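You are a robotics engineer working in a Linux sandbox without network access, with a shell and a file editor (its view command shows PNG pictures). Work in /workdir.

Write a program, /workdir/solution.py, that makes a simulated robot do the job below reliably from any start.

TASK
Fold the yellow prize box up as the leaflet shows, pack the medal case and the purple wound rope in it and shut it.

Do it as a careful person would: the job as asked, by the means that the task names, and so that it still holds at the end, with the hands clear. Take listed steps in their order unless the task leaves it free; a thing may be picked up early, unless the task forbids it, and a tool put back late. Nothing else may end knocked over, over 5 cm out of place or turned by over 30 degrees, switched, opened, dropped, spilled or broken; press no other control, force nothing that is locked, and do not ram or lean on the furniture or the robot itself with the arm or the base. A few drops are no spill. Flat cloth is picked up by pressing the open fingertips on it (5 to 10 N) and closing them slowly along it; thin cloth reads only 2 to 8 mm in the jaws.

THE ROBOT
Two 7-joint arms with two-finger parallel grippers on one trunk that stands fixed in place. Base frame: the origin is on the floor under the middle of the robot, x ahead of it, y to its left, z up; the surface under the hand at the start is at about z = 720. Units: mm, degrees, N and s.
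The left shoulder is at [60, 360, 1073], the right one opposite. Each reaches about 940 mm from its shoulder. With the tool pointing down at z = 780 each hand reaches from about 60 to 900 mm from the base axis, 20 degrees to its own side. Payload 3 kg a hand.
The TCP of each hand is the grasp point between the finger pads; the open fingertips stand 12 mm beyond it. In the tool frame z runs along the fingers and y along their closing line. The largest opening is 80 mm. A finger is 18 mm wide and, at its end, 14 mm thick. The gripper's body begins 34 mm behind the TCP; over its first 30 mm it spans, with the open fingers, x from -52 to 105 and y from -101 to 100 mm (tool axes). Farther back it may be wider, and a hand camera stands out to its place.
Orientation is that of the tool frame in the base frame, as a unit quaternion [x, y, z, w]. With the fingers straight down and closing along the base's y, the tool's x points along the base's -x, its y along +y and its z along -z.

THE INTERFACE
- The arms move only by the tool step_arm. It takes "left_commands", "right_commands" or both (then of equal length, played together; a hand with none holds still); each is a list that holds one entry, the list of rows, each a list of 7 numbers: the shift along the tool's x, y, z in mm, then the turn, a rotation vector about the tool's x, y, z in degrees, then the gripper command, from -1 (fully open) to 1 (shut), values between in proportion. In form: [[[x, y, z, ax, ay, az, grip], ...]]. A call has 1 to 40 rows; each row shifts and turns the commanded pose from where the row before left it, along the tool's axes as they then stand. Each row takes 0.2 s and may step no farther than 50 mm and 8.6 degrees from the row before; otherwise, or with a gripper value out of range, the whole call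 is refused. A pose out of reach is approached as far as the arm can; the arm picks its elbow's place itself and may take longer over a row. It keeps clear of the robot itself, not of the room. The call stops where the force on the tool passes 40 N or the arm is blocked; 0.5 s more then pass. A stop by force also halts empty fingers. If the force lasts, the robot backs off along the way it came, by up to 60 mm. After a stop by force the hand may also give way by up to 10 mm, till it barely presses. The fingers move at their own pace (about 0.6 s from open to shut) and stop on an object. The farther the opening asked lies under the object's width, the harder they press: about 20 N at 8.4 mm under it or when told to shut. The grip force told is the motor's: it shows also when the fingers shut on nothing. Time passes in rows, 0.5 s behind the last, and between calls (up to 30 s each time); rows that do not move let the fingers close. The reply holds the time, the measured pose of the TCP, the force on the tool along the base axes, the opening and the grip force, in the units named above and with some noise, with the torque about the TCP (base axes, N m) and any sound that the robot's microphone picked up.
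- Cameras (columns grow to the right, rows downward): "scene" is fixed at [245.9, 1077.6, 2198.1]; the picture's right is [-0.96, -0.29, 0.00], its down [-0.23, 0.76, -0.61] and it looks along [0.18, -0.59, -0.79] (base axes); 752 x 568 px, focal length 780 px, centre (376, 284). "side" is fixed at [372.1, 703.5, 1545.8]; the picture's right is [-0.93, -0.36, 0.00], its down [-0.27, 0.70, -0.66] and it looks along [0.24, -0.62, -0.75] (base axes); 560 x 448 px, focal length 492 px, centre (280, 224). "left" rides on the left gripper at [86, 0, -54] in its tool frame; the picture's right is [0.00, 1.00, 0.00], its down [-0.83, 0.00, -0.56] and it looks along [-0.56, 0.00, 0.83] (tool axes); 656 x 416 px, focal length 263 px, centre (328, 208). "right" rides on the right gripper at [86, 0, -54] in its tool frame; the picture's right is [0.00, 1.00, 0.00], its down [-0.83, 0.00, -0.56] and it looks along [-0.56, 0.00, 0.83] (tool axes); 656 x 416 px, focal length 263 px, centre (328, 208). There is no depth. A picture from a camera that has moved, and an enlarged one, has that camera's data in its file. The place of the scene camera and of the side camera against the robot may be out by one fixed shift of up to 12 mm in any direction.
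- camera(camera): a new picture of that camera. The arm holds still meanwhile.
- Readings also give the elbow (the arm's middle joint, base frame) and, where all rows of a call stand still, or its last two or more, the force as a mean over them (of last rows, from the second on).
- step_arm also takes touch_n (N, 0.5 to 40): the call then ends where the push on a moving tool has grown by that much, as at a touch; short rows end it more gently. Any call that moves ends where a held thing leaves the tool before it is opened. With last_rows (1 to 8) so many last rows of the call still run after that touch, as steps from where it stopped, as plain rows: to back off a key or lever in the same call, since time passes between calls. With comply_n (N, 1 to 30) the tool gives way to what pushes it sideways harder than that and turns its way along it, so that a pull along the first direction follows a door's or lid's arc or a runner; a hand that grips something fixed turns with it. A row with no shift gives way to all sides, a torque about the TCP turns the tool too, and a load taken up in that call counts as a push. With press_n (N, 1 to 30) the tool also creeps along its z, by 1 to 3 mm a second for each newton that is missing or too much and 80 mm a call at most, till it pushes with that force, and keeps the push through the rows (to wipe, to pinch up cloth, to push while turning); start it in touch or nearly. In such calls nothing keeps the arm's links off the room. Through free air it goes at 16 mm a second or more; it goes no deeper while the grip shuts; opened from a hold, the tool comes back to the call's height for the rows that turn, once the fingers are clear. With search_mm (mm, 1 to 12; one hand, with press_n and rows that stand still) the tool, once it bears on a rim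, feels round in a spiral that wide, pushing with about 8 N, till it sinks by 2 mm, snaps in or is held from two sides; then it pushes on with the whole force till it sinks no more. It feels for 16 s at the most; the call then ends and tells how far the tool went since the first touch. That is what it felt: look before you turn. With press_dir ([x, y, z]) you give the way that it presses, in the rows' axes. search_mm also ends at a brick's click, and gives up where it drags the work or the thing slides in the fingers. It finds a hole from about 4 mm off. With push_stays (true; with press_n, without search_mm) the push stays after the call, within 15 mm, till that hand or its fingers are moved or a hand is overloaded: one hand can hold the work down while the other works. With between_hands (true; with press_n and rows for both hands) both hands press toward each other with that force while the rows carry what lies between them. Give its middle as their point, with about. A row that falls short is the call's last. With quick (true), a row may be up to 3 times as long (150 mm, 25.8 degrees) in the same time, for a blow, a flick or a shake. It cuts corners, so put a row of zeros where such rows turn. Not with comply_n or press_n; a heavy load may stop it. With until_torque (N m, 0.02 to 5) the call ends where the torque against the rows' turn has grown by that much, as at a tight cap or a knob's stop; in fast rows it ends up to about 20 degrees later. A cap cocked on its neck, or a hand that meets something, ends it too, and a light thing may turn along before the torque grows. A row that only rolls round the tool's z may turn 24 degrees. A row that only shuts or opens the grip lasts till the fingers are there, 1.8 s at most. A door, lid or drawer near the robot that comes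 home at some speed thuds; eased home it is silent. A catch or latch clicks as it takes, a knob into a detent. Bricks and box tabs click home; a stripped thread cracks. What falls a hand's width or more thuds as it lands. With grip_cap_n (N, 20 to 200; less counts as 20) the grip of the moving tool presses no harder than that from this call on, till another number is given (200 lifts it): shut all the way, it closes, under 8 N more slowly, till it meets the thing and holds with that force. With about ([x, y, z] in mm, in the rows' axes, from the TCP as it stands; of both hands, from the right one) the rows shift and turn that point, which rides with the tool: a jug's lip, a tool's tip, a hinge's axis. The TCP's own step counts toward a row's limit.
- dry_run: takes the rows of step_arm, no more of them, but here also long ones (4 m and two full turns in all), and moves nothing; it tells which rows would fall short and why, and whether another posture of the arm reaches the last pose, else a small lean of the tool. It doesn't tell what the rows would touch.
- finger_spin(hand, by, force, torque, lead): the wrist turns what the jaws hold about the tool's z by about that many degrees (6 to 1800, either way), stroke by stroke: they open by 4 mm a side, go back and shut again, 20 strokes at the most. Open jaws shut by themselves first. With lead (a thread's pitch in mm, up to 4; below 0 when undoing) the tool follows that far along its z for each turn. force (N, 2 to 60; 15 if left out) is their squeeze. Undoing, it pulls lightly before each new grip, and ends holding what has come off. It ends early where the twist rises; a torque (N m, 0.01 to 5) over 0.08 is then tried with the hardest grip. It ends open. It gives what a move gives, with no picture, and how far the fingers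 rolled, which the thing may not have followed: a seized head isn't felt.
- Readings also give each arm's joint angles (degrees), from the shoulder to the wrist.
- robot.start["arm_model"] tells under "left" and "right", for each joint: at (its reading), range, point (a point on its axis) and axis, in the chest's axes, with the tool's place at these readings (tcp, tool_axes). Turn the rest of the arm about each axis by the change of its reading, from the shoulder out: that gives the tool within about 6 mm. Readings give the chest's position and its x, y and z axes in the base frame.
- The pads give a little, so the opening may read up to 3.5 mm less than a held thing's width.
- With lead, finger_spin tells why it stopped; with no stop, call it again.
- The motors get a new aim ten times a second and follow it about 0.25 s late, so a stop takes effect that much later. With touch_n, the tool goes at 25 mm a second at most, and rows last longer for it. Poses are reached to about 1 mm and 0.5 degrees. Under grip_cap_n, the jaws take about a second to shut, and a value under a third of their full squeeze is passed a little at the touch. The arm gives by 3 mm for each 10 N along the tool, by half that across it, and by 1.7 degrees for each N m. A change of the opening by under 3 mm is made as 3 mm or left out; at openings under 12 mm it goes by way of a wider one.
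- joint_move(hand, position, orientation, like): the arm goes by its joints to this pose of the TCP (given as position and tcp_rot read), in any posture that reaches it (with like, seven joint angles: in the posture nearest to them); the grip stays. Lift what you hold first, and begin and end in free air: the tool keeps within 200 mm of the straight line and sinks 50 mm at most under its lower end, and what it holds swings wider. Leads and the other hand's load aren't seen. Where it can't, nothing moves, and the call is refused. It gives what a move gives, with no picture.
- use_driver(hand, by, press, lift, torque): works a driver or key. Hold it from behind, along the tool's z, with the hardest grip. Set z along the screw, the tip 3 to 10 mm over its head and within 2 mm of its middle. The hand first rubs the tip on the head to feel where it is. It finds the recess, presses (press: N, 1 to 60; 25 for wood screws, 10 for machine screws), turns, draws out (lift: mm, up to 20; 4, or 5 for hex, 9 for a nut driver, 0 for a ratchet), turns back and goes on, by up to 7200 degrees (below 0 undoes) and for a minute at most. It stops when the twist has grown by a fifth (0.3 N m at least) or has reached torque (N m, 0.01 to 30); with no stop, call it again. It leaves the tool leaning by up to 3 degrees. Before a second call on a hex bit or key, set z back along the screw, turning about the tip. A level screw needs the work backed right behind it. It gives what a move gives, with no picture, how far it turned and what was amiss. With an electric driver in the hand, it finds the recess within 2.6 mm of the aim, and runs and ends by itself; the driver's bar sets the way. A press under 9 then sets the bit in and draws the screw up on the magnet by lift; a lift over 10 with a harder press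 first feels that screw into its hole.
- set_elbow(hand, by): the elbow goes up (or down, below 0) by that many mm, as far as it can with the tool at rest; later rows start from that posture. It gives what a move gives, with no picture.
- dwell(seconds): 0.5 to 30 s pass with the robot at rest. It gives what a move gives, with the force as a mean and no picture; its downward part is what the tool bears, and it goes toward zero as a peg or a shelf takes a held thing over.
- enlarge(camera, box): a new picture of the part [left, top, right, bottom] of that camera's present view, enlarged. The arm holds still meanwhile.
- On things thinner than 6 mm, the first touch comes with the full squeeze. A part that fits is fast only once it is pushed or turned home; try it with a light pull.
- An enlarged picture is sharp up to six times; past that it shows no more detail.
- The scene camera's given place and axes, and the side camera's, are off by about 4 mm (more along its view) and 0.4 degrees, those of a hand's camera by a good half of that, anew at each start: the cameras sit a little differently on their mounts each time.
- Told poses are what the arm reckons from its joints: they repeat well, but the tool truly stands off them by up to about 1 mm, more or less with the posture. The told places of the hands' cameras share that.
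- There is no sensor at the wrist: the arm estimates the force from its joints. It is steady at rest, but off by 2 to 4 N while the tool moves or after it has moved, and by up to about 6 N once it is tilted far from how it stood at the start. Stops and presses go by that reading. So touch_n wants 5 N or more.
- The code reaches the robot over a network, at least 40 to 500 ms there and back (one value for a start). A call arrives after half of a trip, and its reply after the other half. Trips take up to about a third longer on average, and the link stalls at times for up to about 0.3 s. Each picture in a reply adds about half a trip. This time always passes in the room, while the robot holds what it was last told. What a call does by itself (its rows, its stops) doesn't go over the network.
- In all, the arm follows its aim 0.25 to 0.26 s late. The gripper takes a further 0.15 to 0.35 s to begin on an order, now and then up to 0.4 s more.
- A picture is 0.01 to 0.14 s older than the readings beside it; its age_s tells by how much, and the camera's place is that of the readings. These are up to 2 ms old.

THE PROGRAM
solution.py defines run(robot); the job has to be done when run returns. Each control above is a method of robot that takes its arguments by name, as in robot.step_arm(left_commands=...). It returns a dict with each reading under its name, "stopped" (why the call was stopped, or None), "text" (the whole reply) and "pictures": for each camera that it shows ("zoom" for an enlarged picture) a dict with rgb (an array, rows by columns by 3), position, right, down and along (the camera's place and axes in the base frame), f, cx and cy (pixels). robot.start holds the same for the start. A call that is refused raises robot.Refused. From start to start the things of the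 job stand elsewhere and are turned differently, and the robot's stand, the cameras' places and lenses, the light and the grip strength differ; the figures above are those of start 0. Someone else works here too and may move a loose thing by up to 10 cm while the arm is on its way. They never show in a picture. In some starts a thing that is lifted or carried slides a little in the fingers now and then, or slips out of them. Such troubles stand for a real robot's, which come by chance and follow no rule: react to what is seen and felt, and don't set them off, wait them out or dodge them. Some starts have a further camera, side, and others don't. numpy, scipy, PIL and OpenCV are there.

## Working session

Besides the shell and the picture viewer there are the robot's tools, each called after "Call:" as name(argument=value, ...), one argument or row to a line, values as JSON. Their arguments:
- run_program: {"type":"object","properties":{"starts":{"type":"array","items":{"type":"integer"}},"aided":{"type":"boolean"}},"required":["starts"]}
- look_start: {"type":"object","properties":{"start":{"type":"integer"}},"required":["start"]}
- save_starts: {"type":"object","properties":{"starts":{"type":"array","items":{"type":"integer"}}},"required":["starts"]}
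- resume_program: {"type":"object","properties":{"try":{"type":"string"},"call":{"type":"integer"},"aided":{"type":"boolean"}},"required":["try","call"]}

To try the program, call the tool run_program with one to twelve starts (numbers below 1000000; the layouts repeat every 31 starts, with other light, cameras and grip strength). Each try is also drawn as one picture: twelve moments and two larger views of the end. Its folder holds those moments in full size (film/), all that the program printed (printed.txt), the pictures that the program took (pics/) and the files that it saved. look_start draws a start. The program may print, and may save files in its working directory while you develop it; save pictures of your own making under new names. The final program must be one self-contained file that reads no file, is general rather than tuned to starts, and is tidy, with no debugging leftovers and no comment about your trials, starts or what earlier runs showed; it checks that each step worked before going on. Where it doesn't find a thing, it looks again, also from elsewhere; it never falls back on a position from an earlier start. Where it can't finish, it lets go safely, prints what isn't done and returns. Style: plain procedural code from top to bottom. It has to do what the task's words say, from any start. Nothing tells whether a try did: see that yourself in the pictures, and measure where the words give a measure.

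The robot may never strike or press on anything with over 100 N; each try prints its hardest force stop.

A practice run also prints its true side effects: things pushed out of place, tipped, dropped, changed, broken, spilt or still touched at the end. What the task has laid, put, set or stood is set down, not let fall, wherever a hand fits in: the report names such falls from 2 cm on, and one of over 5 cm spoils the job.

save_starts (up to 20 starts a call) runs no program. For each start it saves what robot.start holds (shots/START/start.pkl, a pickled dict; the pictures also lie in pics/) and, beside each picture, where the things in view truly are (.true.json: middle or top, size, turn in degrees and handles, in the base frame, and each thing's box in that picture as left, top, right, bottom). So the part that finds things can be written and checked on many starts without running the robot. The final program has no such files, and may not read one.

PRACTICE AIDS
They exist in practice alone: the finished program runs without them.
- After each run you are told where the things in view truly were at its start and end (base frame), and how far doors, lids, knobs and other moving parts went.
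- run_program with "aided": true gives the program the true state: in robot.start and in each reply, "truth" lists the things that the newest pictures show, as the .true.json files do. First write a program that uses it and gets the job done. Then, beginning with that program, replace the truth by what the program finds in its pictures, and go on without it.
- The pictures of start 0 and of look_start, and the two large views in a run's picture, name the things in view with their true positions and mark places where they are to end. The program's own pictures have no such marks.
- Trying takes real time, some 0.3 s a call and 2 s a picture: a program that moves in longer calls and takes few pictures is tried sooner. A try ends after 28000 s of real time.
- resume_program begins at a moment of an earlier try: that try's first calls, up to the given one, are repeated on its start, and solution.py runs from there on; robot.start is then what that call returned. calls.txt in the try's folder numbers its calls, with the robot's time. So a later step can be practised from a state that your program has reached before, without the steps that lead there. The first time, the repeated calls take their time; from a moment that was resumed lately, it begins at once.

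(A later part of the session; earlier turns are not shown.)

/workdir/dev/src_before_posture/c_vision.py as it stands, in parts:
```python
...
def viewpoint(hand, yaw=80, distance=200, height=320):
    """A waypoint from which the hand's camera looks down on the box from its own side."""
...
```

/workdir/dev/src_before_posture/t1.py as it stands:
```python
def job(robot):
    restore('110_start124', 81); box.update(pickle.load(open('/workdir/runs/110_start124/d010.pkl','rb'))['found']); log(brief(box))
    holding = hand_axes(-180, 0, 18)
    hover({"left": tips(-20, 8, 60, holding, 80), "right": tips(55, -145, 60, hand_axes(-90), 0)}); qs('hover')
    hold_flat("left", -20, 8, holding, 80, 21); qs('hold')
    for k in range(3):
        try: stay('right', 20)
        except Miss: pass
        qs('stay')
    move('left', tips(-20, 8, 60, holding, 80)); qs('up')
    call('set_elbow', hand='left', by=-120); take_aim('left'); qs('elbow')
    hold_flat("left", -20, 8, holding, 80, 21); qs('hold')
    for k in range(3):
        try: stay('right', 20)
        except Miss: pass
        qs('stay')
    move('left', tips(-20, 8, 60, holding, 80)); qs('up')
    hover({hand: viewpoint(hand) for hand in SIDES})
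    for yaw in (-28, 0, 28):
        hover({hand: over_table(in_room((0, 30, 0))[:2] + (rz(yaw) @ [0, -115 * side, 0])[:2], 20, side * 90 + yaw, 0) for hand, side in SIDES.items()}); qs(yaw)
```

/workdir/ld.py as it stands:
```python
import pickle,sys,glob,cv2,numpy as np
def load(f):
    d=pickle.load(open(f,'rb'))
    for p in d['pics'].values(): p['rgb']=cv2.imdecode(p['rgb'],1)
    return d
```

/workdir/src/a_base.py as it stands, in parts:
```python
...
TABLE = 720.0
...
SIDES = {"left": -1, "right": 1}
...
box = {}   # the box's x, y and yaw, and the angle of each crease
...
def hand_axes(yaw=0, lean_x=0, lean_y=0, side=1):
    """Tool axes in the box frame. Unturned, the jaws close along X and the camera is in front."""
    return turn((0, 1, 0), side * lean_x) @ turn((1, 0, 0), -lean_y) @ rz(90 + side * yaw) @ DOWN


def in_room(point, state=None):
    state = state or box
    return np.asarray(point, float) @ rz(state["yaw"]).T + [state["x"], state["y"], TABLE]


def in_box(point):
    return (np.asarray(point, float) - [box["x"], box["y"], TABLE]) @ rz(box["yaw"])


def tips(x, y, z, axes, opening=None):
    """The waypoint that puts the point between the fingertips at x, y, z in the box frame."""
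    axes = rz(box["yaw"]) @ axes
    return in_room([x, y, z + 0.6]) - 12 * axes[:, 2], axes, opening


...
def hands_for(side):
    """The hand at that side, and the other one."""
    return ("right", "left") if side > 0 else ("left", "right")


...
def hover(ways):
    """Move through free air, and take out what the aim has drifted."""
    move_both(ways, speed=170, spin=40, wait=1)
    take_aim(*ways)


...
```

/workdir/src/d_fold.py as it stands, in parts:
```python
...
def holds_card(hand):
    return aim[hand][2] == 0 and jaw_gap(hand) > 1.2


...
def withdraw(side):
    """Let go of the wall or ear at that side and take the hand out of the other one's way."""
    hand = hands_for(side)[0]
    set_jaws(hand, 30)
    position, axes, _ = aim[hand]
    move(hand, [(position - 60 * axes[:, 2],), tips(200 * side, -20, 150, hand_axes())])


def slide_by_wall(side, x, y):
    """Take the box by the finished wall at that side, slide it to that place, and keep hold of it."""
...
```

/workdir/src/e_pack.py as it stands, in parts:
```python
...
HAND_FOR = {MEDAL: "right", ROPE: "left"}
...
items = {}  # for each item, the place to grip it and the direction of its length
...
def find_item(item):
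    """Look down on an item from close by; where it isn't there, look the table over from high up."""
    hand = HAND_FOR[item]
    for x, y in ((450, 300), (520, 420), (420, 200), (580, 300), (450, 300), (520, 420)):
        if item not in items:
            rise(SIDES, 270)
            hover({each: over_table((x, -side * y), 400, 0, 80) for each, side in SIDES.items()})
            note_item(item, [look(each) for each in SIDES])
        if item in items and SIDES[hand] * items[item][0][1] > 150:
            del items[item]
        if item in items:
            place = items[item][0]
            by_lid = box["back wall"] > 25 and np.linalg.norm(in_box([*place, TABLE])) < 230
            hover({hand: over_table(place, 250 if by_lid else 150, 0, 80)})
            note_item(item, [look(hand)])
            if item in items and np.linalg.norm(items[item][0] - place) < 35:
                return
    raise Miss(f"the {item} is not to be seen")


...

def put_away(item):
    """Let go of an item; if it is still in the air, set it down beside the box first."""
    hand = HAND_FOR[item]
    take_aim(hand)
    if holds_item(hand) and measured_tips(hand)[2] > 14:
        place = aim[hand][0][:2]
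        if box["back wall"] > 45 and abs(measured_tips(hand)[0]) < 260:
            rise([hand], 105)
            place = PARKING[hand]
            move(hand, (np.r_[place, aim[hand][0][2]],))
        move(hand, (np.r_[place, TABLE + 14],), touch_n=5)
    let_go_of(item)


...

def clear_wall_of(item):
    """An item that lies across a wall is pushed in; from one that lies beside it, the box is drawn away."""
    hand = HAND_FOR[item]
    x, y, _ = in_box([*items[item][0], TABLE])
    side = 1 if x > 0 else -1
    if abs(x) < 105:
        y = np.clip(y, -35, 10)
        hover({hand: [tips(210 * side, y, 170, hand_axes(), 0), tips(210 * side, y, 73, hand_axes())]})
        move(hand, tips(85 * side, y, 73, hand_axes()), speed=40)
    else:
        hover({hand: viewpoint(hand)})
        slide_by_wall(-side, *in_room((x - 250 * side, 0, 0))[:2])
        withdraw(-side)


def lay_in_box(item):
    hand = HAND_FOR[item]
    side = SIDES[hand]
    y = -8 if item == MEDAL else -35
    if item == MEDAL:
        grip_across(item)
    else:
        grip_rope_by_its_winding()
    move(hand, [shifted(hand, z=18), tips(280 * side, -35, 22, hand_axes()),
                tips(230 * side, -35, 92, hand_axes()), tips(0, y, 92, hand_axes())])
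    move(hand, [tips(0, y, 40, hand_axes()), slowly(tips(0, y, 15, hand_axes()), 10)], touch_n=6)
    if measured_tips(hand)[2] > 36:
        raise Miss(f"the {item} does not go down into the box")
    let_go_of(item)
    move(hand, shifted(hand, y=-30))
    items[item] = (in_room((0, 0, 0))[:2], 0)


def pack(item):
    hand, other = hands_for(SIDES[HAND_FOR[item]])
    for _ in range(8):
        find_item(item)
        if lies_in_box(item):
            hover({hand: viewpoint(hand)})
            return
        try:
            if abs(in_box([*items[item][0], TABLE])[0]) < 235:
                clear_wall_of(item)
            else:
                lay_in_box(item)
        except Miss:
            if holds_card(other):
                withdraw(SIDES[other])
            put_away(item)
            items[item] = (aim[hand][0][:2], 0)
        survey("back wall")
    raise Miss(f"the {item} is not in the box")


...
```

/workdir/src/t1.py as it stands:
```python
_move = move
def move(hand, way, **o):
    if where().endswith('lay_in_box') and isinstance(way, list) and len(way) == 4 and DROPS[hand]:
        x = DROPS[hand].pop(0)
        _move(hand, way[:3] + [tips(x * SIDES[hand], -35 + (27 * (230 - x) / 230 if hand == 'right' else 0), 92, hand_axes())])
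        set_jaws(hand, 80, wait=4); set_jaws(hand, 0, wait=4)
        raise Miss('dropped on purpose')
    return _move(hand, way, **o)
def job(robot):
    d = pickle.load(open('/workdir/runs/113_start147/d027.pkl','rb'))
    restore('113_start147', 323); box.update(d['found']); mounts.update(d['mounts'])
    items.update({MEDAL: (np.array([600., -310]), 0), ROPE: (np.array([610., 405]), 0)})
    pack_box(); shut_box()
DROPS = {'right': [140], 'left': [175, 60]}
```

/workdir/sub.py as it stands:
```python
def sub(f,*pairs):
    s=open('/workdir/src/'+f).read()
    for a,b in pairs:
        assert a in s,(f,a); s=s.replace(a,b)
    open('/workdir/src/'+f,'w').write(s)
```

Call:
resume_program(
  try="113_start147",
  call=323,
  aided=true,
)

```text
start 147: the program ran to its end; ended at 763 s after 62 calls; force stops 0; side effects: none; picture: runs/121_start147/film.png
truly, at the start (base frame, mm): yellow prize box middle [469.0, -86.0, 721.0], turned -97.0 degrees; medal case middle [515.0, -404.0, 728.0], turned -7.0 degrees; yellow prize box inside top [473.0, -86.0, 723.0], turned -97.0 degrees; purple wound rope middle [712.0, 203.0, 736.0], turned -144.0 degrees; yellow prize box left inner wall middle [496.0, 123.0, 721.0], turned to 0.0 degrees (shut 90.0, open 0.0); yellow prize box left wall top middle [491.0, 87.0, 721.0], turned to 0.0 degrees (shut 90.0, open 0.0); yellow prize box right inner wall middle [442.0, -294.0, 721.0], turned to 0.0 degrees (shut 90.0, open 0.0); yellow prize box right wall top middle [447.0, -258.0, 721.0], turned to 0.0 degrees (shut 90.0, open 0.0); yellow prize box left outer wall middle [486.0, 50.0, 721.0], turned to -0.0 degrees (shut 90.0, open 0.0); yellow prize box right outer wall middle [451.0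, -222.0, 721.0], turned to -0.0 degrees (shut 90.0, open 0.0); yellow prize box left back ear middle [572.0, 27.0, 721.0], turned to 0.0 degrees (shut 90.0, open 0.0); yellow prize box right front ear middle [366.0, -198.0, 721.0], turned to -0.0 degrees (shut 90.0, open 0.0); yellow prize box right back ear middle [540.0, -220.0, 721.0], turned to 0.0 degrees (shut 90.0, open 0.0); yellow prize box left lid wing middle [659.0, 8.0, 721.0], turned to 0.0 degrees (shut 90.0, open 0.0); yellow prize box left front ear middle [398.0, 49.0, 721.0], turned to -0.0 degrees (shut 90.0, open 0.0); yellow prize box right lid wing middle [629.0, -224.0, 721.0], turned to 0.0 degrees (shut 90.0, open 0.0)
truly, at the end (base frame, mm): yellow prize box middle [538.0, 153.0, 721.0], turned -90.0 degrees; medal case middle [529.0, 153.0, 731.0], turned 90.0 degrees; yellow prize box inside top [542.0, 153.0, 723.0], turned -90.0 degrees; purple wound rope middle [617.0, 406.0, 736.0], turned -91.0 degrees; yellow prize box left lid wing middle [594.0, 270.0, 842.0], turned to 0.3 degrees (shut 90.0, open 0.0); yellow prize box tuck flap middle [595.0, 153.0, 926.0], turned to 0.0 degrees (shut 90.0, open 0.0); yellow prize box left wall top middle [538.0, 253.0, 789.0], turned to 88.5 degrees (shut 90.0, open 0.0); yellow prize box lid middle [595.0, 153.0, 842.0], turned to 0.3 degrees (shut 90.0, open 0.0); yellow prize box left outer wall middle [538.0, 256.0, 755.0], turned to 89.6 degrees (shut 90.0, open 0.0); yellow prize box left inner wall middle [538.0, 249.0, 756.0], turned to 90.9 degrees (shut 90.0, open 0.0); scrap tray middle [509.0, 570.0, 737.0], turned -90.0 degrees
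truly, parts that move: yellow prize box left inner wall turns from 90 (shut) to 0 (open) degrees: 0 at the start, 0 to 90.9 on the way, 90.9 at the end; yellow prize box left wall top turns from 90 (shut) to 0 (open) degrees: 0 at the start, 0 to 89.6 on the way, 88.5 at the end; yellow prize box right inner wall turns from 90 (shut) to 0 (open) degrees: 0 at the start, 0 to 92.7 on the way, 92.7 at the end; yellow prize box right wall top turns from 90 (shut) to 0 (open) degrees: 0 at the start, 0 to 86.7 on the way, 86.7 at the end; yellow prize box left outer wall turns from 90 (shut) to 0 (open) degrees: -0 at the start, -0 to 89.6 on the way, 89.6 at the end; yellow prize box right outer wall turns from 90 (shut) to 0 (open) degrees: -0 at the start, -0 to 89.6 on the way, 89.6 at the end; yellow prize box left back ear turns from 90 (shut) to 0 (open) degrees: 0 at the start, 0 to 89.5 on the way, 89.5 at the end; yellow prize box right front ear turns from 90 (shut) to 0 (open) degrees: -0 at the start, -0 to 89.5 on the way, 89.5 at the end
FAILED the medal case is not to be seen
```

```bash
cd /workdir; W=120 ./lg runs/121_*
```

```text
== runs/121_start147
 325   665 d1 pack/find_item/note_item medal [ 601. -309.] 0 err[-0.6 -0.6] 0.1 z728.0 tilt0
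 330   678    >> pack/lay_in_box/set_jaws heard: thud
 331   680    MISS pack/lay_in_box dropped on purpose l[-196.4  -11.2  320.1] q[-25 -13  38 133  10  58 -73] r[140.1 -25
 339   689 d2 pack (538,43,-90) bw89 0.91 err(0.3,0.3,-0.2)  
 341   693 d3 pack/find_item/note_item medal [513. -97.] 0 err[-1.1 -0.1] 0.3 z728.0 tilt0
 354   718 d4 pack (539,153,-90) bw89 0.98 err(0.3,0.2,-0.1)  
 356   722 d5 pack/find_item/note_item medal [513. -97.] 180 err[-0.7 -0.1] -0.3 z728.0 tilt0
 370   749 d6 pack (538,153,-90) bw89 0.97 err(-0.2,0.4,-0.1)  
 373   753 d6 pack/find_item/note_item medal [530. 154.] 180 err[-1.1 -0.8] -0.0 z731.0 tilt0
 376   756 d6 pack/find_item/note_item medal unseen 
 379   758 d6 pack/find_item/note_item medal [532. 156.] 180 err[-2.5 -2.9] -0.1 z731.0 tilt0
 382   760 d6 pack/find_item/note_item medal [532. 154.] 0 err[-2.5 -0.7] 0.0 z731.0 tilt0
 385   762 d6 pack/find_item/note_item medal [530. 154.] 180 err[-1.3 -0.7] -0.0 z731.0 tilt0
 385   762    MISS pack/find_item the medal case is not to be seen l[-267.8  -16.8  400. ] q[-43 -20  32 127  11  70 -17
 385   762 FAILED the medal case is not to be seen
```

```bash
cd /workdir; python3 - <<'E'
from sub import sub
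sub('e_pack.py',('items[item][0][1] > 150:','items[item][0][1] > 220:'))
E
./b src/aid.py src/cmp.py src/t1.py
```

```text
(no output)
```

Call:
resume_program(
  try="113_start147",
  call=323,
  aided=true,
)

```text
start 147: the program ran to its end; ended at 933 s after 152 calls; force stops 0; side effects: purple wound rope was let fall 4 cm into its place; picture: runs/122_start147/film.png
truly, at the start (base frame, mm): yellow prize box middle [469.0, -86.0, 721.0], turned -97.0 degrees; medal case middle [515.0, -404.0, 728.0], turned -7.0 degrees; yellow prize box inside top [473.0, -86.0, 723.0], turned -97.0 degrees; purple wound rope middle [712.0, 203.0, 736.0], turned -144.0 degrees; yellow prize box left inner wall middle [496.0, 123.0, 721.0], turned to 0.0 degrees (shut 90.0, open 0.0); yellow prize box left wall top middle [491.0, 87.0, 721.0], turned to 0.0 degrees (shut 90.0, open 0.0); yellow prize box right inner wall middle [442.0, -294.0, 721.0], turned to 0.0 degrees (shut 90.0, open 0.0); yellow prize box right wall top middle [447.0, -258.0, 721.0], turned to 0.0 degrees (shut 90.0, open 0.0); yellow prize box left outer wall middle [486.0, 50.0, 721.0], turned to -0.0 degrees (shut 90.0, open 0.0); yellow prize box right outer wall middle [451.0, -222.0, 721.0], turned to -0.0 degrees (shut 90.0, open 0.0); yellow prize box left back ear middle [572.0, 27.0, 721.0], turned to 0.0 degrees (shut 90.0, open 0.0); yellow prize box right front ear middle [366.0, -198.0, 721.0], turned to -0.0 degrees (shut 90.0, open 0.0); yellow prize box right back ear middle [540.0, -220.0, 721.0], turned to 0.0 degrees (shut 90.0, open 0.0); yellow prize box left lid wing middle [659.0, 8.0, 721.0], turned to 0.0 degrees (shut 90.0, open 0.0);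 yellow prize box left front ear middle [398.0, 49.0, 721.0], turned to -0.0 degrees (shut 90.0, open 0.0); yellow prize box right lid wing middle [629.0, -224.0, 721.0], turned to 0.0 degrees (shut 90.0, open 0.0)
truly, at the end (base frame, mm): yellow prize box middle [448.0, -234.0, 721.0], turned -118.0 degrees; medal case middle [442.0, -226.0, 731.0], turned 64.0 degrees; yellow prize box inside top [452.0, -235.0, 723.0], turned -118.0 degrees; purple wound rope middle [471.0, -192.0, 778.0], turned 154.0 degrees; yellow prize box tuck flap middle [498.0, -259.0, 926.0], turned to 0.0 degrees (shut 90.0, open 0.0); yellow prize box lid middle [498.0, -259.0, 842.0], turned to 0.4 degrees (shut 90.0, open 0.0); yellow prize box left lid wing middle [551.0, -156.0, 842.0], turned to 1.4 degrees (shut 90.0, open 0.0); yellow prize box left wall top middle [495.0, -145.0, 789.0], turned to 88.8 degrees (shut 90.0, open 0.0); yellow prize box right lid wing middle [444.0, -363.0, 842.0], turned to 0.3 degrees (shut 90.0, open 0.0); yellow prize box left inner wall middle [493.0, -148.0, 756.0], turned to 90.6 degrees (shut 90.0, open 0.0); yellow prize box left outer wall middle [496.0, -142.0, 755.0], turned to 89.6 degrees (shut 90.0, open 0.0); yellow prize box back wall middle [498.0, -259.0, 755.0], turned to 89.6 degrees (shut 90.0, open 0.0); yellow prize box front wall middle [399.0, -208.0, 755.0], turned to 89.5 degrees (shut 90.0, open 0.0); yellow prize box right wall top middle [402.0, -322.0, 789.0], turned to 85.2 degrees (shut 90.0, open 0.0); yellow prize box right inner wall middle [404.0, -319.0, 756.0], turned to 94.1 degrees (shut 90.0, open 0.0); yellow prize box right outer wall middle [400.0, -325.0, 755.0], turned to 89.6 degrees (shut 90.0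, open 0.0)
truly, parts that move: yellow prize box left inner wall turns from 90 (shut) to 0 (open) degrees: 0 at the start, 0 to 90.6 on the way, 90.6 at the end; yellow prize box left wall top turns from 90 (shut) to 0 (open) degrees: 0 at the start, 0 to 90.1 on the way, 88.8 at the end; yellow prize box right inner wall turns from 90 (shut) to 0 (open) degrees: 0 at the start, 0 to 94.1 on the way, 94.1 at the end; yellow prize box right wall top turns from 90 (shut) to 0 (open) degrees: 0 at the start, 0 to 87 on the way, 85.2 at the end; yellow prize box left outer wall turns from 90 (shut) to 0 (open) degrees: -0 at the start, -0 to 89.9 on the way, 89.6 at the end; yellow prize box right outer wall turns from 90 (shut) to 0 (open) degrees: -0 at the start, -0 to 90 on the way, 89.6 at the end; yellow prize box left back ear turns from 90 (shut) to 0 (open) degrees: 0 at the start, 0 to 89.5 on the way, 89.5 at the end; yellow prize box right front ear turns from 90 (shut) to 0 (open) degrees: -0 at the start, -0 to 89.5 on the way, 89.5 at the end
FAILED the left hand fell short
```

```bash
cd /workdir; W=120 ./lg runs/122_* | tail -n +10
```

```text
 372   754 d7 pack/find_item/note_item medal [532. 154.] 0 err[-2.8 -0.2] 0.3 z731.0 tilt0
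 372   754 packed medal True [-0.4 -9.1 11. ] 90 0
 385   779 d8 centre_box (538,46,-89) bw89 0.97 err(0.2,0.2,0.0)  
 387   783 d9 pack/find_item/note_item purpl [612. 407.] -1 err[-0.3  1.1] -0.1 z736.0 tilt0
 394   802    MISS pack/lay_in_box dropped on purpose l[-174.4  -35.3   92.8] q[-18  17  32 144 -24  24  36] r[197.7 -16
 402   811 d10 pack (539,34,-89) bw89 0.9 err(0.1,0.6,0.0)  
 404   815 d11 pack/find_item/note_item purpl [539. 211.] -75 err[-3.1  6.6] 12.0 z764.0 tilt27
 406   816 d12 pack/find_item/note_item purpl [537. 213.] -78 err[-4.6  4.6] 8.6 z764.0 tilt27
 419   842 d13 pack (540,-36,-89) bw89 0.9 err(0.1,0.7,-0.1)  
 421   846 d14 pack/find_item/note_item purpl [528. 205.] -91 err[-1.  -3.3] 0.3 z736.0 tilt0
 428   862    MISS pack/lay_in_box dropped on purpose l[-60.2 -33.3  92.5] q[  3  30  33 124 -29  34  58] r[197.1 -16.8 
 436   872 d15 pack (540,-37,-89) bw89 0.93 err(0.1,0.4,-0.0)  
 438   875 d16 pack/find_item/note_item purpl [555.   9.] -101 err[ 8.4 14.2] -13.2 z779.0 tilt27
 440   876 d17 pack/find_item/note_item purpl [549.  14.] -95 err[3.3 8.4] -7.4 z779.0 tilt27
 448   889 d18 pack (521,-105,-99) bw90 0.8 0.8 err(0.4,0.8,-0.2)  
 450   894 d19 pack/find_item/note_item purpl [535. -71.] -107 err[16.5  6.9] -10.2 z779.0 tilt27
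 452   895 d20 pack/find_item/note_item purpl [539. -54.] -105 err[-1.   8.7] -8.5 z779.0 tilt27
 460   908 d21 pack (490,-173,-108) bw90 0.86 err(0.6,-0.0,-0.0)  
 462   912 d22 pack/find_item/note_item purpl [ 507. -140.] -116 err[16.1  5.7] -9.5 z778.0 tilt27
 464   914 d23 pack/find_item/note_item purpl [ 515. -123.] -114 err[-2.9  8.5] -8.3 z778.0 tilt27
 472   926 d24 pack (448,-232,-117) bw90 0.72 0.71 err(-0.1,1.5,0.2)  
 474   931 d25 pack/find_item/note_item purpl [ 472. -203.] -125 err[14.8  5.6] -8.9 z778.0 tilt27
 475   933    >> pack/find_item/hover left hand out of reach, row 3 (row 3: the arm would meet the other arm; short by 1
 475   933    MISS pack/find_item/hover the left hand fell short l[-53.4   8.4 246.3] q[ 23  35  36  90 -21  62  65] r[ 
 475   933 FAILED the left hand fell short
```

```bash
cd /workdir; python3 - <<'E'
s=open('src/e_pack.py').read()
a=s.index('def clear_wall_of'); b=s.index('def lay_in_box')
s=s[:a]+'''def clear_wall_of(item):
    """An item that lies across a wall is pushed in; from one that lies beside it, the box is drawn away."""
    x, y, _ = in_box([*items[item][0], TABLE])
    side = 1 if x > 0 else -1
    pusher = hands_for(side)[0]
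    hover({hand: viewpoint(hand) for hand in SIDES})
    if abs(x) < 105:
        slide_by_wall(-side, box["x"], box["y"])
        y, axes = np.clip(y, -35, 10), hand_axes(0, 25, 0, side)
        hover({pusher: [tips(200 * side, y, 170, axes, 0), tips(200 * side, y, 77, axes)]})
        move(pusher, [tips(88 * side, y, 77, axes), tips(200 * side, y, 150, axes)], speed=40)
    else:
        slide_by_wall(-side, *in_room((x - 250 * side, 0, 0))[:2])
    withdraw(-side)


'''+s[b:]
s=s.replace('''    hand, other = hands_for(SIDES[HAND_FOR[item]])
''','''    hand = HAND_FOR[item]
''').replace('''            if holds_card(other):
                withdraw(SIDES[other])
            put_away(item)
''','''            put_away(item)
            for holder in filter(holds_card, SIDES):
                withdraw(SIDES[holder])
''')
open('src/e_pack.py','w').write(s)
E
sed -i "s/^DROPS = .*/DROPS = {'right': [88], 'left': [60]}/" src/t1.py
./b src/aid.py src/cmp.py src/t1.py
```

```text
(no output)
```

Call:
resume_program(
  try="113_start147",
  call=323,
  aided=true,
)

```text
start 147: the program ran to its end; ended at 707 s after 34 calls; force stops 0; side effects: medal case was let fall 5 cm into its place; picture: runs/123_start147/film.png
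truly, at the start (base frame, mm): yellow prize box middle [469.0, -86.0, 721.0], turned -97.0 degrees; medal case middle [515.0, -404.0, 728.0], turned -7.0 degrees; yellow prize box inside top [473.0, -86.0, 723.0], turned -97.0 degrees; purple wound rope middle [712.0, 203.0, 736.0], turned -144.0 degrees; yellow prize box left inner wall middle [496.0, 123.0, 721.0], turned to 0.0 degrees (shut 90.0, open 0.0); yellow prize box left wall top middle [491.0, 87.0, 721.0], turned to 0.0 degrees (shut 90.0, open 0.0); yellow prize box right inner wall middle [442.0, -294.0, 721.0], turned to 0.0 degrees (shut 90.0, open 0.0); yellow prize box right wall top middle [447.0, -258.0, 721.0], turned to 0.0 degrees (shut 90.0, open 0.0); yellow prize box left outer wall middle [486.0, 50.0, 721.0], turned to -0.0 degrees (shut 90.0, open 0.0); yellow prize box right outer wall middle [451.0, -222.0, 721.0], turned to -0.0 degrees (shut 90.0, open 0.0); yellow prize box left back ear middle [572.0, 27.0, 721.0], turned to 0.0 degrees (shut 90.0, open 0.0); yellow prize box right front ear middle [366.0, -198.0, 721.0], turned to -0.0 degrees (shut 90.0, open 0.0); yellow prize box right back ear middle [540.0, -220.0, 721.0], turned to 0.0 degrees (shut 90.0, open 0.0); yellow prize box left lid wing middle [659.0, 8.0, 721.0], turned to 0.0 degrees (shut 90.0, open 0.0); yellow prize box left front ear middle [398.0, 49.0, 721.0], turned to -0.0 degrees (shut 90.0, open 0.0); yellow prize box right lid wing middle [629.0, -224.0, 721.0], turned to 0.0 degrees (shut 90.0, open 0.0)
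truly, at the end (base frame, mm): yellow prize box middle [537.0, 43.0, 721.0], turned -90.0 degrees; medal case middle [521.0, -30.0, 749.0], turned -93.0 degrees; yellow prize box inside top [541.0, 43.0, 723.0], turned -90.0 degrees; purple wound rope middle [617.0, 406.0, 736.0], turned -91.0 degrees; yellow prize box left lid wing middle [594.0, 160.0, 842.0], turned to 0.4 degrees (shut 90.0, open 0.0); scrap tray middle [509.0, 570.0, 737.0], turned -90.0 degrees; yellow prize box tuck flap middle [594.0, 43.0, 926.0], turned to 0.0 degrees (shut 90.0, open 0.0); yellow prize box left wall top middle [537.0, 143.0, 789.0], turned to 89.6 degrees (shut 90.0, open 0.0)
truly, parts that move: yellow prize box left inner wall turns from 90 (shut) to 0 (open) degrees: 0 at the start, 0 to 89.8 on the way, 89.8 at the end; yellow prize box left wall top turns from 90 (shut) to 0 (open) degrees: 0 at the start, 0 to 89.6 on the way, 89.6 at the end; yellow prize box right inner wall turns from 90 (shut) to 0 (open) degrees: 0 at the start, 0 to 92.6 on the way, 92.6 at the end; yellow prize box right wall top turns from 90 (shut) to 0 (open) degrees: 0 at the start, 0 to 86.7 on the way, 86.7 at the end; yellow prize box left outer wall turns from 90 (shut) to 0 (open) degrees: -0 at the start, -0 to 89.6 on the way, 89.6 at the end; yellow prize box right outer wall turns from 90 (shut) to 0 (open) degrees: -0 at the start, -0 to 89.6 on the way, 89.6 at the end; yellow prize box left back ear turns from 90 (shut) to 0 (open) degrees: 0 at the start, 0 to 89.5 on the way, 89.5 at the end; yellow prize box right front ear turns from 90 (shut) to 0 (open) degrees: -0 at the start, -0 to 89.5 on the way, 89.5 at the end
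FAILED the medal case is not to be seen
```

```bash
cd /workdir; W=120 ./lg runs/123_* | tail -n +3
```

```text
 331   680    MISS pack/lay_in_box dropped on purpose l[-196.4  -11.2  320.1] q[-25 -13  38 133  10  58 -73] r[ 87.4 -18
 339   690 d2 pack (537,43,-90) bw89 0.96 err(-0.2,0.2,-0.2)  
 341   694 d3 pack/find_item/note_item medal unseen 
 345   698 d3 pack/find_item/note_item medal unseen 
 348   701 d3 pack/find_item/note_item medal unseen 
 351   703 d3 pack/find_item/note_item medal unseen 
 354   705 d3 pack/find_item/note_item medal unseen 
 357   707 d3 pack/find_item/note_item medal unseen 
 357   707    MISS pack/find_item the medal case is not to be seen l[-377.1  -16.8  400.1] q[-46 -20  34 127  12  71 -17
 357   707 FAILED the medal case is not to be seen
```

```bash
cd /workdir; python3 - <<'E'
import pickle,cv2,numpy as np
d=pickle.load(open(f'/workdir/runs/123_start147/d003.pkl','rb'))
print(d['truth'].get('medal case'))
cv2.imwrite('/tmp/o.png',cv2.imdecode(list(d['pics'].values())[0]['rgb'],1)[...,::-1][:300,100:600])
E
cat vt.py | head -40
```

```text
{'name': 'medal case', 'centre': [521.0, -30.0, 749.0], 'size': [52.0, 70.0, 17.0], 'yaw': -93.0, 'tilt': 90, 'foot_top_z': [723.0, 775.0]}
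import sys,glob,time,cv2,numpy as np
from ld import load
np.set_printoptions(precision=2,suppress=True,linewidth=200)
G={}
exec(''.join(open(f).read() for f in sorted(glob.glob('src/[a-g]_*.py'))),G)
globals().update({k:v for k,v in G.items() if not k.startswith('__')})
def views_of(d,hands=None):
    link['reply']=d['reply']; G['photo']=lambda h:d['pics'][h]
    return [look(h) for h in (hands or d.get('hands') or d['pics'])]
def short(k): return ''.join(w[0] for w in k.split()) + ('g' if 'wing' in k else '')
def diff(A,T,creases=()):
    return f"d=({A['x']-T['x']:5.1f},{A['y']-T['y']:5.1f},{wrap(A['yaw']-T['yaw']):5.2f}) "+' '.join(f"{short(k)}{A[k]:.0f}/{T[k]:.0f}" for k in CREASES if abs(A[k]-T[k])>3 or k in creases)
def overlay(v,st,z=3):
    im=np.clip(v['rgb'][:,:,::-1]*(0.6+0.4*v['clear'][...,None]),0,255).astype('u1'); F=faces(v,st)
    P=np.vstack([f[2] for f in F]); lo=np.maximum(P.min(0)-15,0).astype(int); hi=np.minimum(P.max(0)+15,[656,416]).astype(int)
    im=cv2.resize(im[lo[1]:hi[1],lo[0]:hi[0]],None,fx=z,fy=z,interpolation=cv2.INTER_CUBIC)
    for n,f,o in F: cv2.polylines(im,[np.round(((o-lo+.5)*z-.5)*16).astype('i4')],True,(255,0,0),1,cv2.LINE_AA,4)
    m,w=match_edges(v,st,3)
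    for p,q,n in m.values():
        for a in q: cv2.circle(im,tuple(np.round((a-lo+.5)*z-.5).astype(int)),1,(0,0,255),-1)
    return im
def save(ims,f='/tmp/o.png',n=2):
    H=max(i.shape[0] for i in ims);W=max(i.shape[1] for i in ims)
    ims=[cv2.copyMakeBorder(i,0,H-i.shape[0],0,W-i.shape[1],0) for i in ims]
    while len(ims)%n: ims.append(ims[0]*0)
    cv2.imwrite(f,np.vstack([np.hstack(ims[i:i+n]) for i in range(0,len(ims),n)]))
```

View /tmp/o.png

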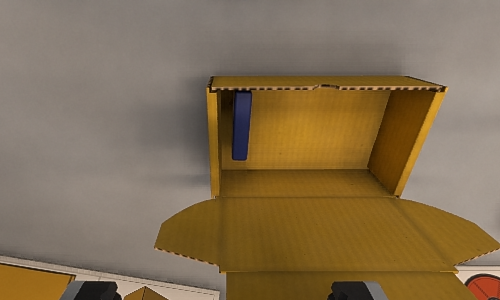

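```bash
cd /workdir; sed -i "s/^DROPS = .*/DROPS = {'right': [], 'left': [60]}/" src/t1.py
./b src/aid.py src/cmp.py src/t1.py
```

```text
(no output)
```

Call:
resume_program(
  try="113_start147",
  call=323,
  aided=true,
)

```text
start 147: the program ran to its end; ended at 884 s after 116 calls; force stops 4, the hardest at 44 N; side effects: purple wound rope was let fall 4 cm into its place; picture: runs/124_start147/film.png
truly, at the start (base frame, mm): yellow prize box middle [469.0, -86.0, 721.0], turned -97.0 degrees; medal case middle [515.0, -404.0, 728.0], turned -7.0 degrees; yellow prize box inside top [473.0, -86.0, 723.0], turned -97.0 degrees; purple wound rope middle [712.0, 203.0, 736.0], turned -144.0 degrees; yellow prize box left inner wall middle [496.0, 123.0, 721.0], turned to 0.0 degrees (shut 90.0, open 0.0); yellow prize box left wall top middle [491.0, 87.0, 721.0], turned to 0.0 degrees (shut 90.0, open 0.0); yellow prize box right inner wall middle [442.0, -294.0, 721.0], turned to 0.0 degrees (shut 90.0, open 0.0); yellow prize box right wall top middle [447.0, -258.0, 721.0], turned to 0.0 degrees (shut 90.0, open 0.0); yellow prize box left outer wall middle [486.0, 50.0, 721.0], turned to -0.0 degrees (shut 90.0, open 0.0); yellow prize box right outer wall middle [451.0, -222.0, 721.0], turned to -0.0 degrees (shut 90.0, open 0.0); yellow prize box left back ear middle [572.0, 27.0, 721.0], turned to 0.0 degrees (shut 90.0, open 0.0); yellow prize box right front ear middle [366.0, -198.0, 721.0], turned to -0.0 degrees (shut 90.0, open 0.0); yellow prize box right back ear middle [540.0, -220.0, 721.0], turned to 0.0 degrees (shut 90.0, open 0.0); yellow prize box left lid wing middle [659.0, 8.0, 721.0], turned to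 0.0 degrees (shut 90.0, open 0.0); yellow prize box left front ear middle [398.0, 49.0, 721.0], turned to -0.0 degrees (shut 90.0, open 0.0); yellow prize box right lid wing middle [629.0, -224.0, 721.0], turned to 0.0 degrees (shut 90.0, open 0.0)
truly, at the end (base frame, mm): yellow prize box middle [510.0, 19.0, 721.0], turned -118.0 degrees; medal case middle [492.0, -15.0, 731.0], turned 61.0 degrees; yellow prize box inside top [513.0, 17.0, 723.0], turned -118.0 degrees; purple wound rope middle [521.0, 34.0, 747.0], turned 157.0 degrees; yellow prize box right lid wing middle [491.0, -103.0, 841.0], turned to 13.5 degrees (shut 90.0, open 0.0); yellow prize box left lid wing middle [594.0, 104.0, 840.0], turned to 25.6 degrees (shut 90.0, open 0.0); yellow prize box right wall top middle [463.0, -70.0, 788.0], turned to 93.8 degrees (shut 90.0, open 0.0); yellow prize box left wall top middle [556.0, 108.0, 788.0], turned to 90.5 degrees (shut 90.0, open 0.0); yellow prize box tuck flap middle [538.0, 4.0, 924.0], turned to 0.0 degrees (shut 90.0, open 0.0); yellow prize box right outer wall middle [462.0, -73.0, 755.0], turned to 89.6 degrees (shut 90.0, open 0.0); yellow prize box right inner wall middle [465.0, -67.0, 755.0], turned to 85.5 degrees (shut 90.0, open 0.0); yellow prize box left front ear middle [528.0, 122.0, 754.0], turned to 89.8 degrees (shut 90.0, open 0.0); yellow prize box left outer wall middle [557.0, 111.0, 755.0], turned to 89.6 degrees (shut 90.0, open 0.0); yellow prize box left inner wall middle [554.0, 104.0, 755.0], turned to 88.9 degrees (shut 90.0, open 0.0); yellow prize box lid middle [550.0, -2.0, 842.0], turned to 8.6 degrees (shut 90.0, open 0.0); yellow prize box front wall middle [460.0, 45.0, 755.0], turned to 89.5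 degrees (shut 90.0, open 0.0)
truly, parts that move: yellow prize box left inner wall turns from 90 (shut) to 0 (open) degrees: 0 at the start, 0 to 90.2 on the way, 88.9 at the end; yellow prize box left wall top turns from 90 (shut) to 0 (open) degrees: 0 at the start, 0 to 90.6 on the way, 90.5 at the end; yellow prize box right inner wall turns from 90 (shut) to 0 (open) degrees: 0 at the start, 0 to 94 on the way, 85.5 at the end; yellow prize box right wall top turns from 90 (shut) to 0 (open) degrees: 0 at the start, 0 to 94.8 on the way, 93.8 at the end; yellow prize box left outer wall turns from 90 (shut) to 0 (open) degrees: -0 at the start, -0 to 90.4 on the way, 89.6 at the end; yellow prize box right outer wall turns from 90 (shut) to 0 (open) degrees: -0 at the start, -0 to 89.8 on the way, 89.6 at the end; yellow prize box left back ear turns from 90 (shut) to 0 (open) degrees: 0 at the start, 0 to 91 on the way, 89.5 at the end; yellow prize box right front ear turns from 90 (shut) to 0 (open) degrees: -0 at the start, -0 to 89.5 on the way, 89.5 at the end
FAILED the right lid wing does not stay in
```

```bash
cd /workdir; W=120 ./lg runs/124_* | tail -n +6
```

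```text
 344   702 d4 pack/find_item/note_item purpl [611. 407.] -1 err[-0.6  1.1] -0.3 z736.0 tilt0
 351   722    MISS pack/lay_in_box dropped on purpose l[-60.9 -35.1  91.2] q[ -7  24  34 134 -28  29  50] r[197.3 -15.3 
 359   732 d5 pack (537,43,-90) bw89 0.91 err(-0.3,0.2,-0.0)  
 361   736 d6 pack/find_item/note_item purpl [550.  91.] -104 err[ 6.8 14. ] -13.6 z779.0 tilt28
 363   737 d7 pack/find_item/note_item purpl [544.  95.] -98 err[3.2 7.7] -8.5 z779.0 tilt28
 378   772 d8 pack (537,44,-90) bw88 0.86 err(-0.9,0.1,0.2) llwg!35 
 380   775 d9 pack/find_item/note_item purpl [542.  71.] -83 err[-1.5  0.3] 3.8 z747.0 tilt10
 380   775 packed purpl True [-20.5   4.9  27. ] 3 10
 387   787 mounts [ 1.   0.9 -0.   0.1  0.1  0.2] [0.7 1.3 4.4 0.3 0.  0.1] 0.81 err(-0.8,0.2,0.1) llwg!35
 393   801    >> fold_wing stopped in row 15 (right hand):  at 42 N 
 393   801    MISS fold_wing stopped in row 15 (right hand): the forc l[-106.8   -6.7   45.9] q[-10  47  10 121  84  79 
 400   811 d10 fold_wing (524,36,-95) bw93 l1 rlwg4 0.58 0.65 err(-3.7,0.7,-0.0) l!6 llwg!30 rlwg!10 
 406   827    >> fold_wing stopped in row 15 (right hand):  at 42 N 
 406   827    MISS fold_wing stopped in row 15 (right hand): the forc l[-106.4   -6.5   45.7] q[ -9  49  10 118  78  79 
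 413   835 d11 fold_wing (520,30,-102) bw95 l1 rlwg3 0.76 0.77 err(-0.9,0.3,0.1) l!8 llwg!26 rlwg!11 
 419   851    >> fold_wing stopped in row 15 (right hand):  at 42 N 
 419   851    MISS fold_wing stopped in row 15 (right hand): the forc l[-107.5   -6.1   45.6] q[ -9  52  11 110  70  82 
 426   860 d12 fold_wing (514,24,-110) bw95 l1 rlwg1 0.76 0.5 err(-1.0,0.7,0.2) l!8 llwg!26 rlwg!12 
 432   875    >> fold_wing stopped in row 15 (right hand):  at 44 N 
 432   875    MISS fold_wing stopped in row 15 (right hand): the forc l[-108.9   -7.6   46. ] q[ -9  55  12 103  63  85 
 439   883 d13 fold_wing (509,20,-117) bw96 l0 rlwg9 0.77 0.15 err(-0.7,0.9,-0.0) l!9 llwg!26 
 439   883    MISS fold_wing the right lid wing does not stay in l[-219.6  -66.6  240.3] q[-15  22   7 117  54  91  37] 
 439   883 FAILED the right lid wing does not stay in
```

```bash
cd /workdir; python3 - <<'E'
from sub import sub
sub('e_pack.py',('''        y, axes = np.clip(y, -35, 10), hand_axes(0, 25, 0, side)
        hover({pusher: [tips(200 * side, y, 170, axes, 0), tips(200 * side, y, 77, axes)]})
        move(pusher, [tips(88 * side, y, 77, axes), tips(200 * side, y, 150, axes)], speed=40)
''','''        axes = hand_axes(0, 25, 0, side)
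        hover({pusher: [tips(200 * side, -40, 200, axes, 0), tips(200 * side, -15, 77, axes)]})
        move(pusher, [tips(88 * side, -15, 77, axes), tips(200 * side, -30, 150, axes)], speed=40)
'''),('''    x, y, _ = in_box([*items[item][0], TABLE])
    side = 1 if x > 0''','''    x = in_box([*items[item][0], TABLE])[0]
    side = 1 if x > 0'''))
E
./b src/aid.py src/cmp.py src/t1.py; python3 rr.py runs/124_start147 363 376 | cut -c1-150
```

```text
364 hover   l[-196.8  -15.1  320.6] aim[-197.1  -14.1  320. ] F[ 1.1 -0.7  1.1] w79.7/80 g0.0 n11 r[196.7 -14.7 320.5] aim[196.8 -15.4 320. ] F[ 0.7 -
365 hover   r[ 99.5  -7.  109.8] aim[100.  -5. 110.] F[-0.2  1.1 -2.1] w36.3/36 g0.1 n14   
366 feel_down   r[100.1  -4.6  32.7] aim[100.  -5.  32.] F[-0.2 -0.3 -1.4] w36.3/36 g0.0 n4 {'touch_n': 12}  
367 pinch   r[100.   -4.6  32.9] aim[100.  -5.  32.] F[ 0.2 -1.2 -1.8] w9.2/0 g41.8 n7 {'grip_cap_n': 200}  
368 slide_by_wall   r[100.2  -4.7  32.9] aim[100.  -5.  32.] F[ 0.9  0.3 -2.3] w9.2/0 g41.8 n3   
369 hover   l[-199.3    6.2   76.8] aim[-200.     6.7   77. ] F[ 1.2 -0.5  1.3] w0.0/0 g32.5 n15   
370 clear_wall_of   l[-200.5    6.7  149.5] aim[-200.     6.7  150. ] F[1.8 0.4 1. ] w0.0/0 g32.3 n31   
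371 set_jaws   r[100.   -4.7  32.9] aim[100.  -5.  32.] F[-0.2  0.6 -0.9] w30.2/30 g0.1 n4   
372 withdraw   r[199.8 -20.  150.5] aim[200. -20. 150.] F[-1.1  1.8 -1.3] w30.2/30 g0.1 n8   
373 hover   l[-200.5    6.8  259. ] aim[-200.6    6.7  258.5] F[ 0.6 -0.3  1.1] w0.0/0 g31.9 n5 r[199.8 -19.6 257.9] aim[199.8 -20.  257.4] F[-1.3  1.
374 hover   l[-197.5  -14.1  319.5] aim[-197.1  -14.1  320. ] F[ 0.8 -0.9 -0.2] w79.9/80 g0.1 n12 r[196.6 -15.5 318.9] aim[196.8 -15.4 320. ] F[ 1.3 -
375 change_posture joint_move    
376 change_posture joint_move    
```

Call:
resume_program(
  try="113_start147",
  call=323,
  aided=true,
)

```text
start 147: the program ran to its end; ended at 927 s after 131 calls; force stops 1, the hardest at 42 N; side effects: purple wound rope was let fall 5 cm into its place; picture: runs/125_start147/film.png
truly, at the start (base frame, mm): yellow prize box middle [469.0, -86.0, 721.0], turned -97.0 degrees; medal case middle [515.0, -404.0, 728.0], turned -7.0 degrees; yellow prize box inside top [473.0, -86.0, 723.0], turned -97.0 degrees; purple wound rope middle [712.0, 203.0, 736.0], turned -144.0 degrees; yellow prize box left inner wall middle [496.0, 123.0, 721.0], turned to 0.0 degrees (shut 90.0, open 0.0); yellow prize box left wall top middle [491.0, 87.0, 721.0], turned to 0.0 degrees (shut 90.0, open 0.0); yellow prize box right inner wall middle [442.0, -294.0, 721.0], turned to 0.0 degrees (shut 90.0, open 0.0); yellow prize box right wall top middle [447.0, -258.0, 721.0], turned to 0.0 degrees (shut 90.0, open 0.0); yellow prize box left outer wall middle [486.0, 50.0, 721.0], turned to -0.0 degrees (shut 90.0, open 0.0); yellow prize box right outer wall middle [451.0, -222.0, 721.0], turned to -0.0 degrees (shut 90.0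, open 0.0); yellow prize box left back ear middle [572.0, 27.0, 721.0], turned to 0.0 degrees (shut 90.0, open 0.0); yellow prize box right front ear middle [366.0, -198.0, 721.0], turned to -0.0 degrees (shut 90.0, open 0.0); yellow prize box right back ear middle [540.0, -220.0, 721.0], turned to 0.0 degrees (shut 90.0, open 0.0); yellow prize box left lid wing middle [659.0, 8.0, 721.0], turned to 0.0 degrees (shut 90.0, open 0.0); yellow prize box left front ear middle [398.0, 49.0, 721.0], turned to -0.0 degrees (shut 90.0, open 0.0); yellow prize box right lid wing middle [629.0, -224.0, 721.0], turned to 0.0 degrees (shut 90.0, open 0.0)
truly, at the end (base frame, mm): yellow prize box middle [538.0, 75.0, 721.0], turned -90.0 degrees; medal case middle [530.0, 43.0, 731.0], turned 83.0 degrees; yellow prize box inside top [542.0, 75.0, 723.0], turned -90.0 degrees; purple wound rope middle [541.0, 95.0, 751.0], turned 174.0 degrees; yellow prize box right wall top middle [538.0, -25.0, 788.0], turned to 92.7 degrees (shut 90.0, open 0.0); yellow prize box left wall top middle [537.0, 175.0, 788.0], turned to 91.2 degrees (shut 90.0, open 0.0); yellow prize box left lid wing middle [534.0, 167.0, 779.0], turned to 88.8 degrees (shut 90.0, open 0.0); yellow prize box right lid wing middle [534.0, -15.0, 779.0], turned to 95.7 degrees (shut 90.0, open 0.0); yellow prize box right outer wall middle [538.0, -29.0, 755.0], turned to 89.6 degrees (shut 90.0, open 0.0); yellow prize box left outer wall middle [537.0, 179.0, 755.0], turned to 89.6 degrees (shut 90.0, open 0.0); yellow prize box left inner wall middle [538.0, 171.0, 755.0], turned to 88.2 degrees (shut 90.0, open 0.0); yellow prize box lid middle [540.0, 75.0, 802.0], turned to 74.1 degrees (shut 90.0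, open 0.0); yellow prize box tuck flap middle [487.0, 75.0, 786.0], turned to 101.8 degrees (shut 90.0, open 0.0); yellow prize box front wall middle [482.0, 75.0, 755.0], turned to 89.3 degrees (shut 90.0, open 0.0); yellow prize box back wall middle [593.0, 75.0, 755.0], turned to 90.9 degrees (shut 90.0, open 0.0); scrap tray middle [509.0, 570.0, 737.0], turned -90.0 degrees
truly, parts that move: yellow prize box left inner wall turns from 90 (shut) to 0 (open) degrees: 0 at the start, 0 to 90.1 on the way, 88.2 at the end; yellow prize box left wall top turns from 90 (shut) to 0 (open) degrees: 0 at the start, 0 to 93.5 on the way, 91.2 at the end; yellow prize box right inner wall turns from 90 (shut) to 0 (open) degrees: 0 at the start, 0 to 93.9 on the way, 86.7 at the end; yellow prize box right wall top turns from 90 (shut) to 0 (open) degrees: 0 at the start, 0 to 93.8 on the way, 92.7 at the end; yellow prize box left outer wall turns from 90 (shut) to 0 (open) degrees: -0 at the start, -0 to 90.4 on the way, 89.6 at the end; yellow prize box right outer wall turns from 90 (shut) to 0 (open) degrees: -0 at the start, -0 to 90.4 on the way, 89.6 at the end; yellow prize box left back ear turns from 90 (shut) to 0 (open) degrees: 0 at the start, 0 to 90 on the way, 89.5 at the end; yellow prize box right front ear turns from 90 (shut) to 0 (open) degrees: -0 at the start, -0 to 90.1 on the way, 89.5 at the end
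```

```bash
cd /workdir; W=120 ./lg runs/125_* | tail -n +7
```

```text
 351   723    MISS pack/lay_in_box dropped on purpose l[-60.2 -34.6  93.3] q[ -7  24  34 134 -28  29  50] r[196.5 -15.4 
 359   732 d5 pack (537,44,-90) bw89 0.92 err(-0.3,0.2,-0.0)  
 361   736 d6 pack/find_item/note_item purpl [550.  91.] -104 err[ 6.8 14.9] -13.8 z779.0 tilt28
 363   737 d7 pack/find_item/note_item purpl [544.  94.] -99 err[3.7 8.5] -8.6 z779.0 tilt28
 378   772 d8 pack (537,44,-90) bw89 0.9 err(-0.2,0.6,-0.2)  
 380   776 d9 pack/find_item/note_item purpl [538.  72.] -87 err[-1.6  1.3] 3.2 z751.0 tilt13
 380   776 packed purpl True [-21.   -0.1  31. ] 0 13
 387   787 mounts [ 0.6  0.8 -0.4  0.1  0.1  0.1] [ 1.2  0.9  4.8  0.3 -0.   0.1] 0.9 err(-0.4,0.5,-0.1) 
 400   815 d10 fold_wing (537,44,-90) bw89 l3 rlwg96 0.9 err(-0.4,0.8,-0.2)  
 413   842 d11 fold_wing (538,44,-90) bw90 l-0 llwg92 0.94 err(0.8,0.6,-0.1)  
 428   872 d12 crease_tuck_flap (538,44,-90) bw89 l2 tf44 0.95 err(-0.0,0.5,-0.0)  
 438   901    >> shut_lid/tuck_lid_in stopped in row 5 (left hand):  at 42 N 
 438   901    MISS shut_lid/tuck_lid_in stopped in row 5 (left hand): the force  l[-65.4 -46.2  93.7] q[ -8  41  11 129 
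 445   910 d13 shut_lid (539,76,-90) bw93 l101 tf80 0.78 0.69 err(2.9,1.0,0.1) l!73 tf!102 
 454   926 d14 shut_lid (540,76,-90) bw92 l100 0.82 err(2.3,0.8,0.1) l!74 tf!102 
 454   926 END
```

```bash
cd /workdir; cat v3.py; python3 v3.py runs/125_start147 13 14 2>&1 | tail -5
```

```text
from vt import *
run=sys.argv[1]; ims=[]
for i in sys.argv[2].split(','):
    d=load(f'{run}/d{int(i):03d}.pkl'); mounts.update(d['mounts']); v=views_of(d); s=d['found']
    ims+=[overlay(a,d['true'] if len(sys.argv)>3 else s,3) for a in v]
save(ims,n=2)
```

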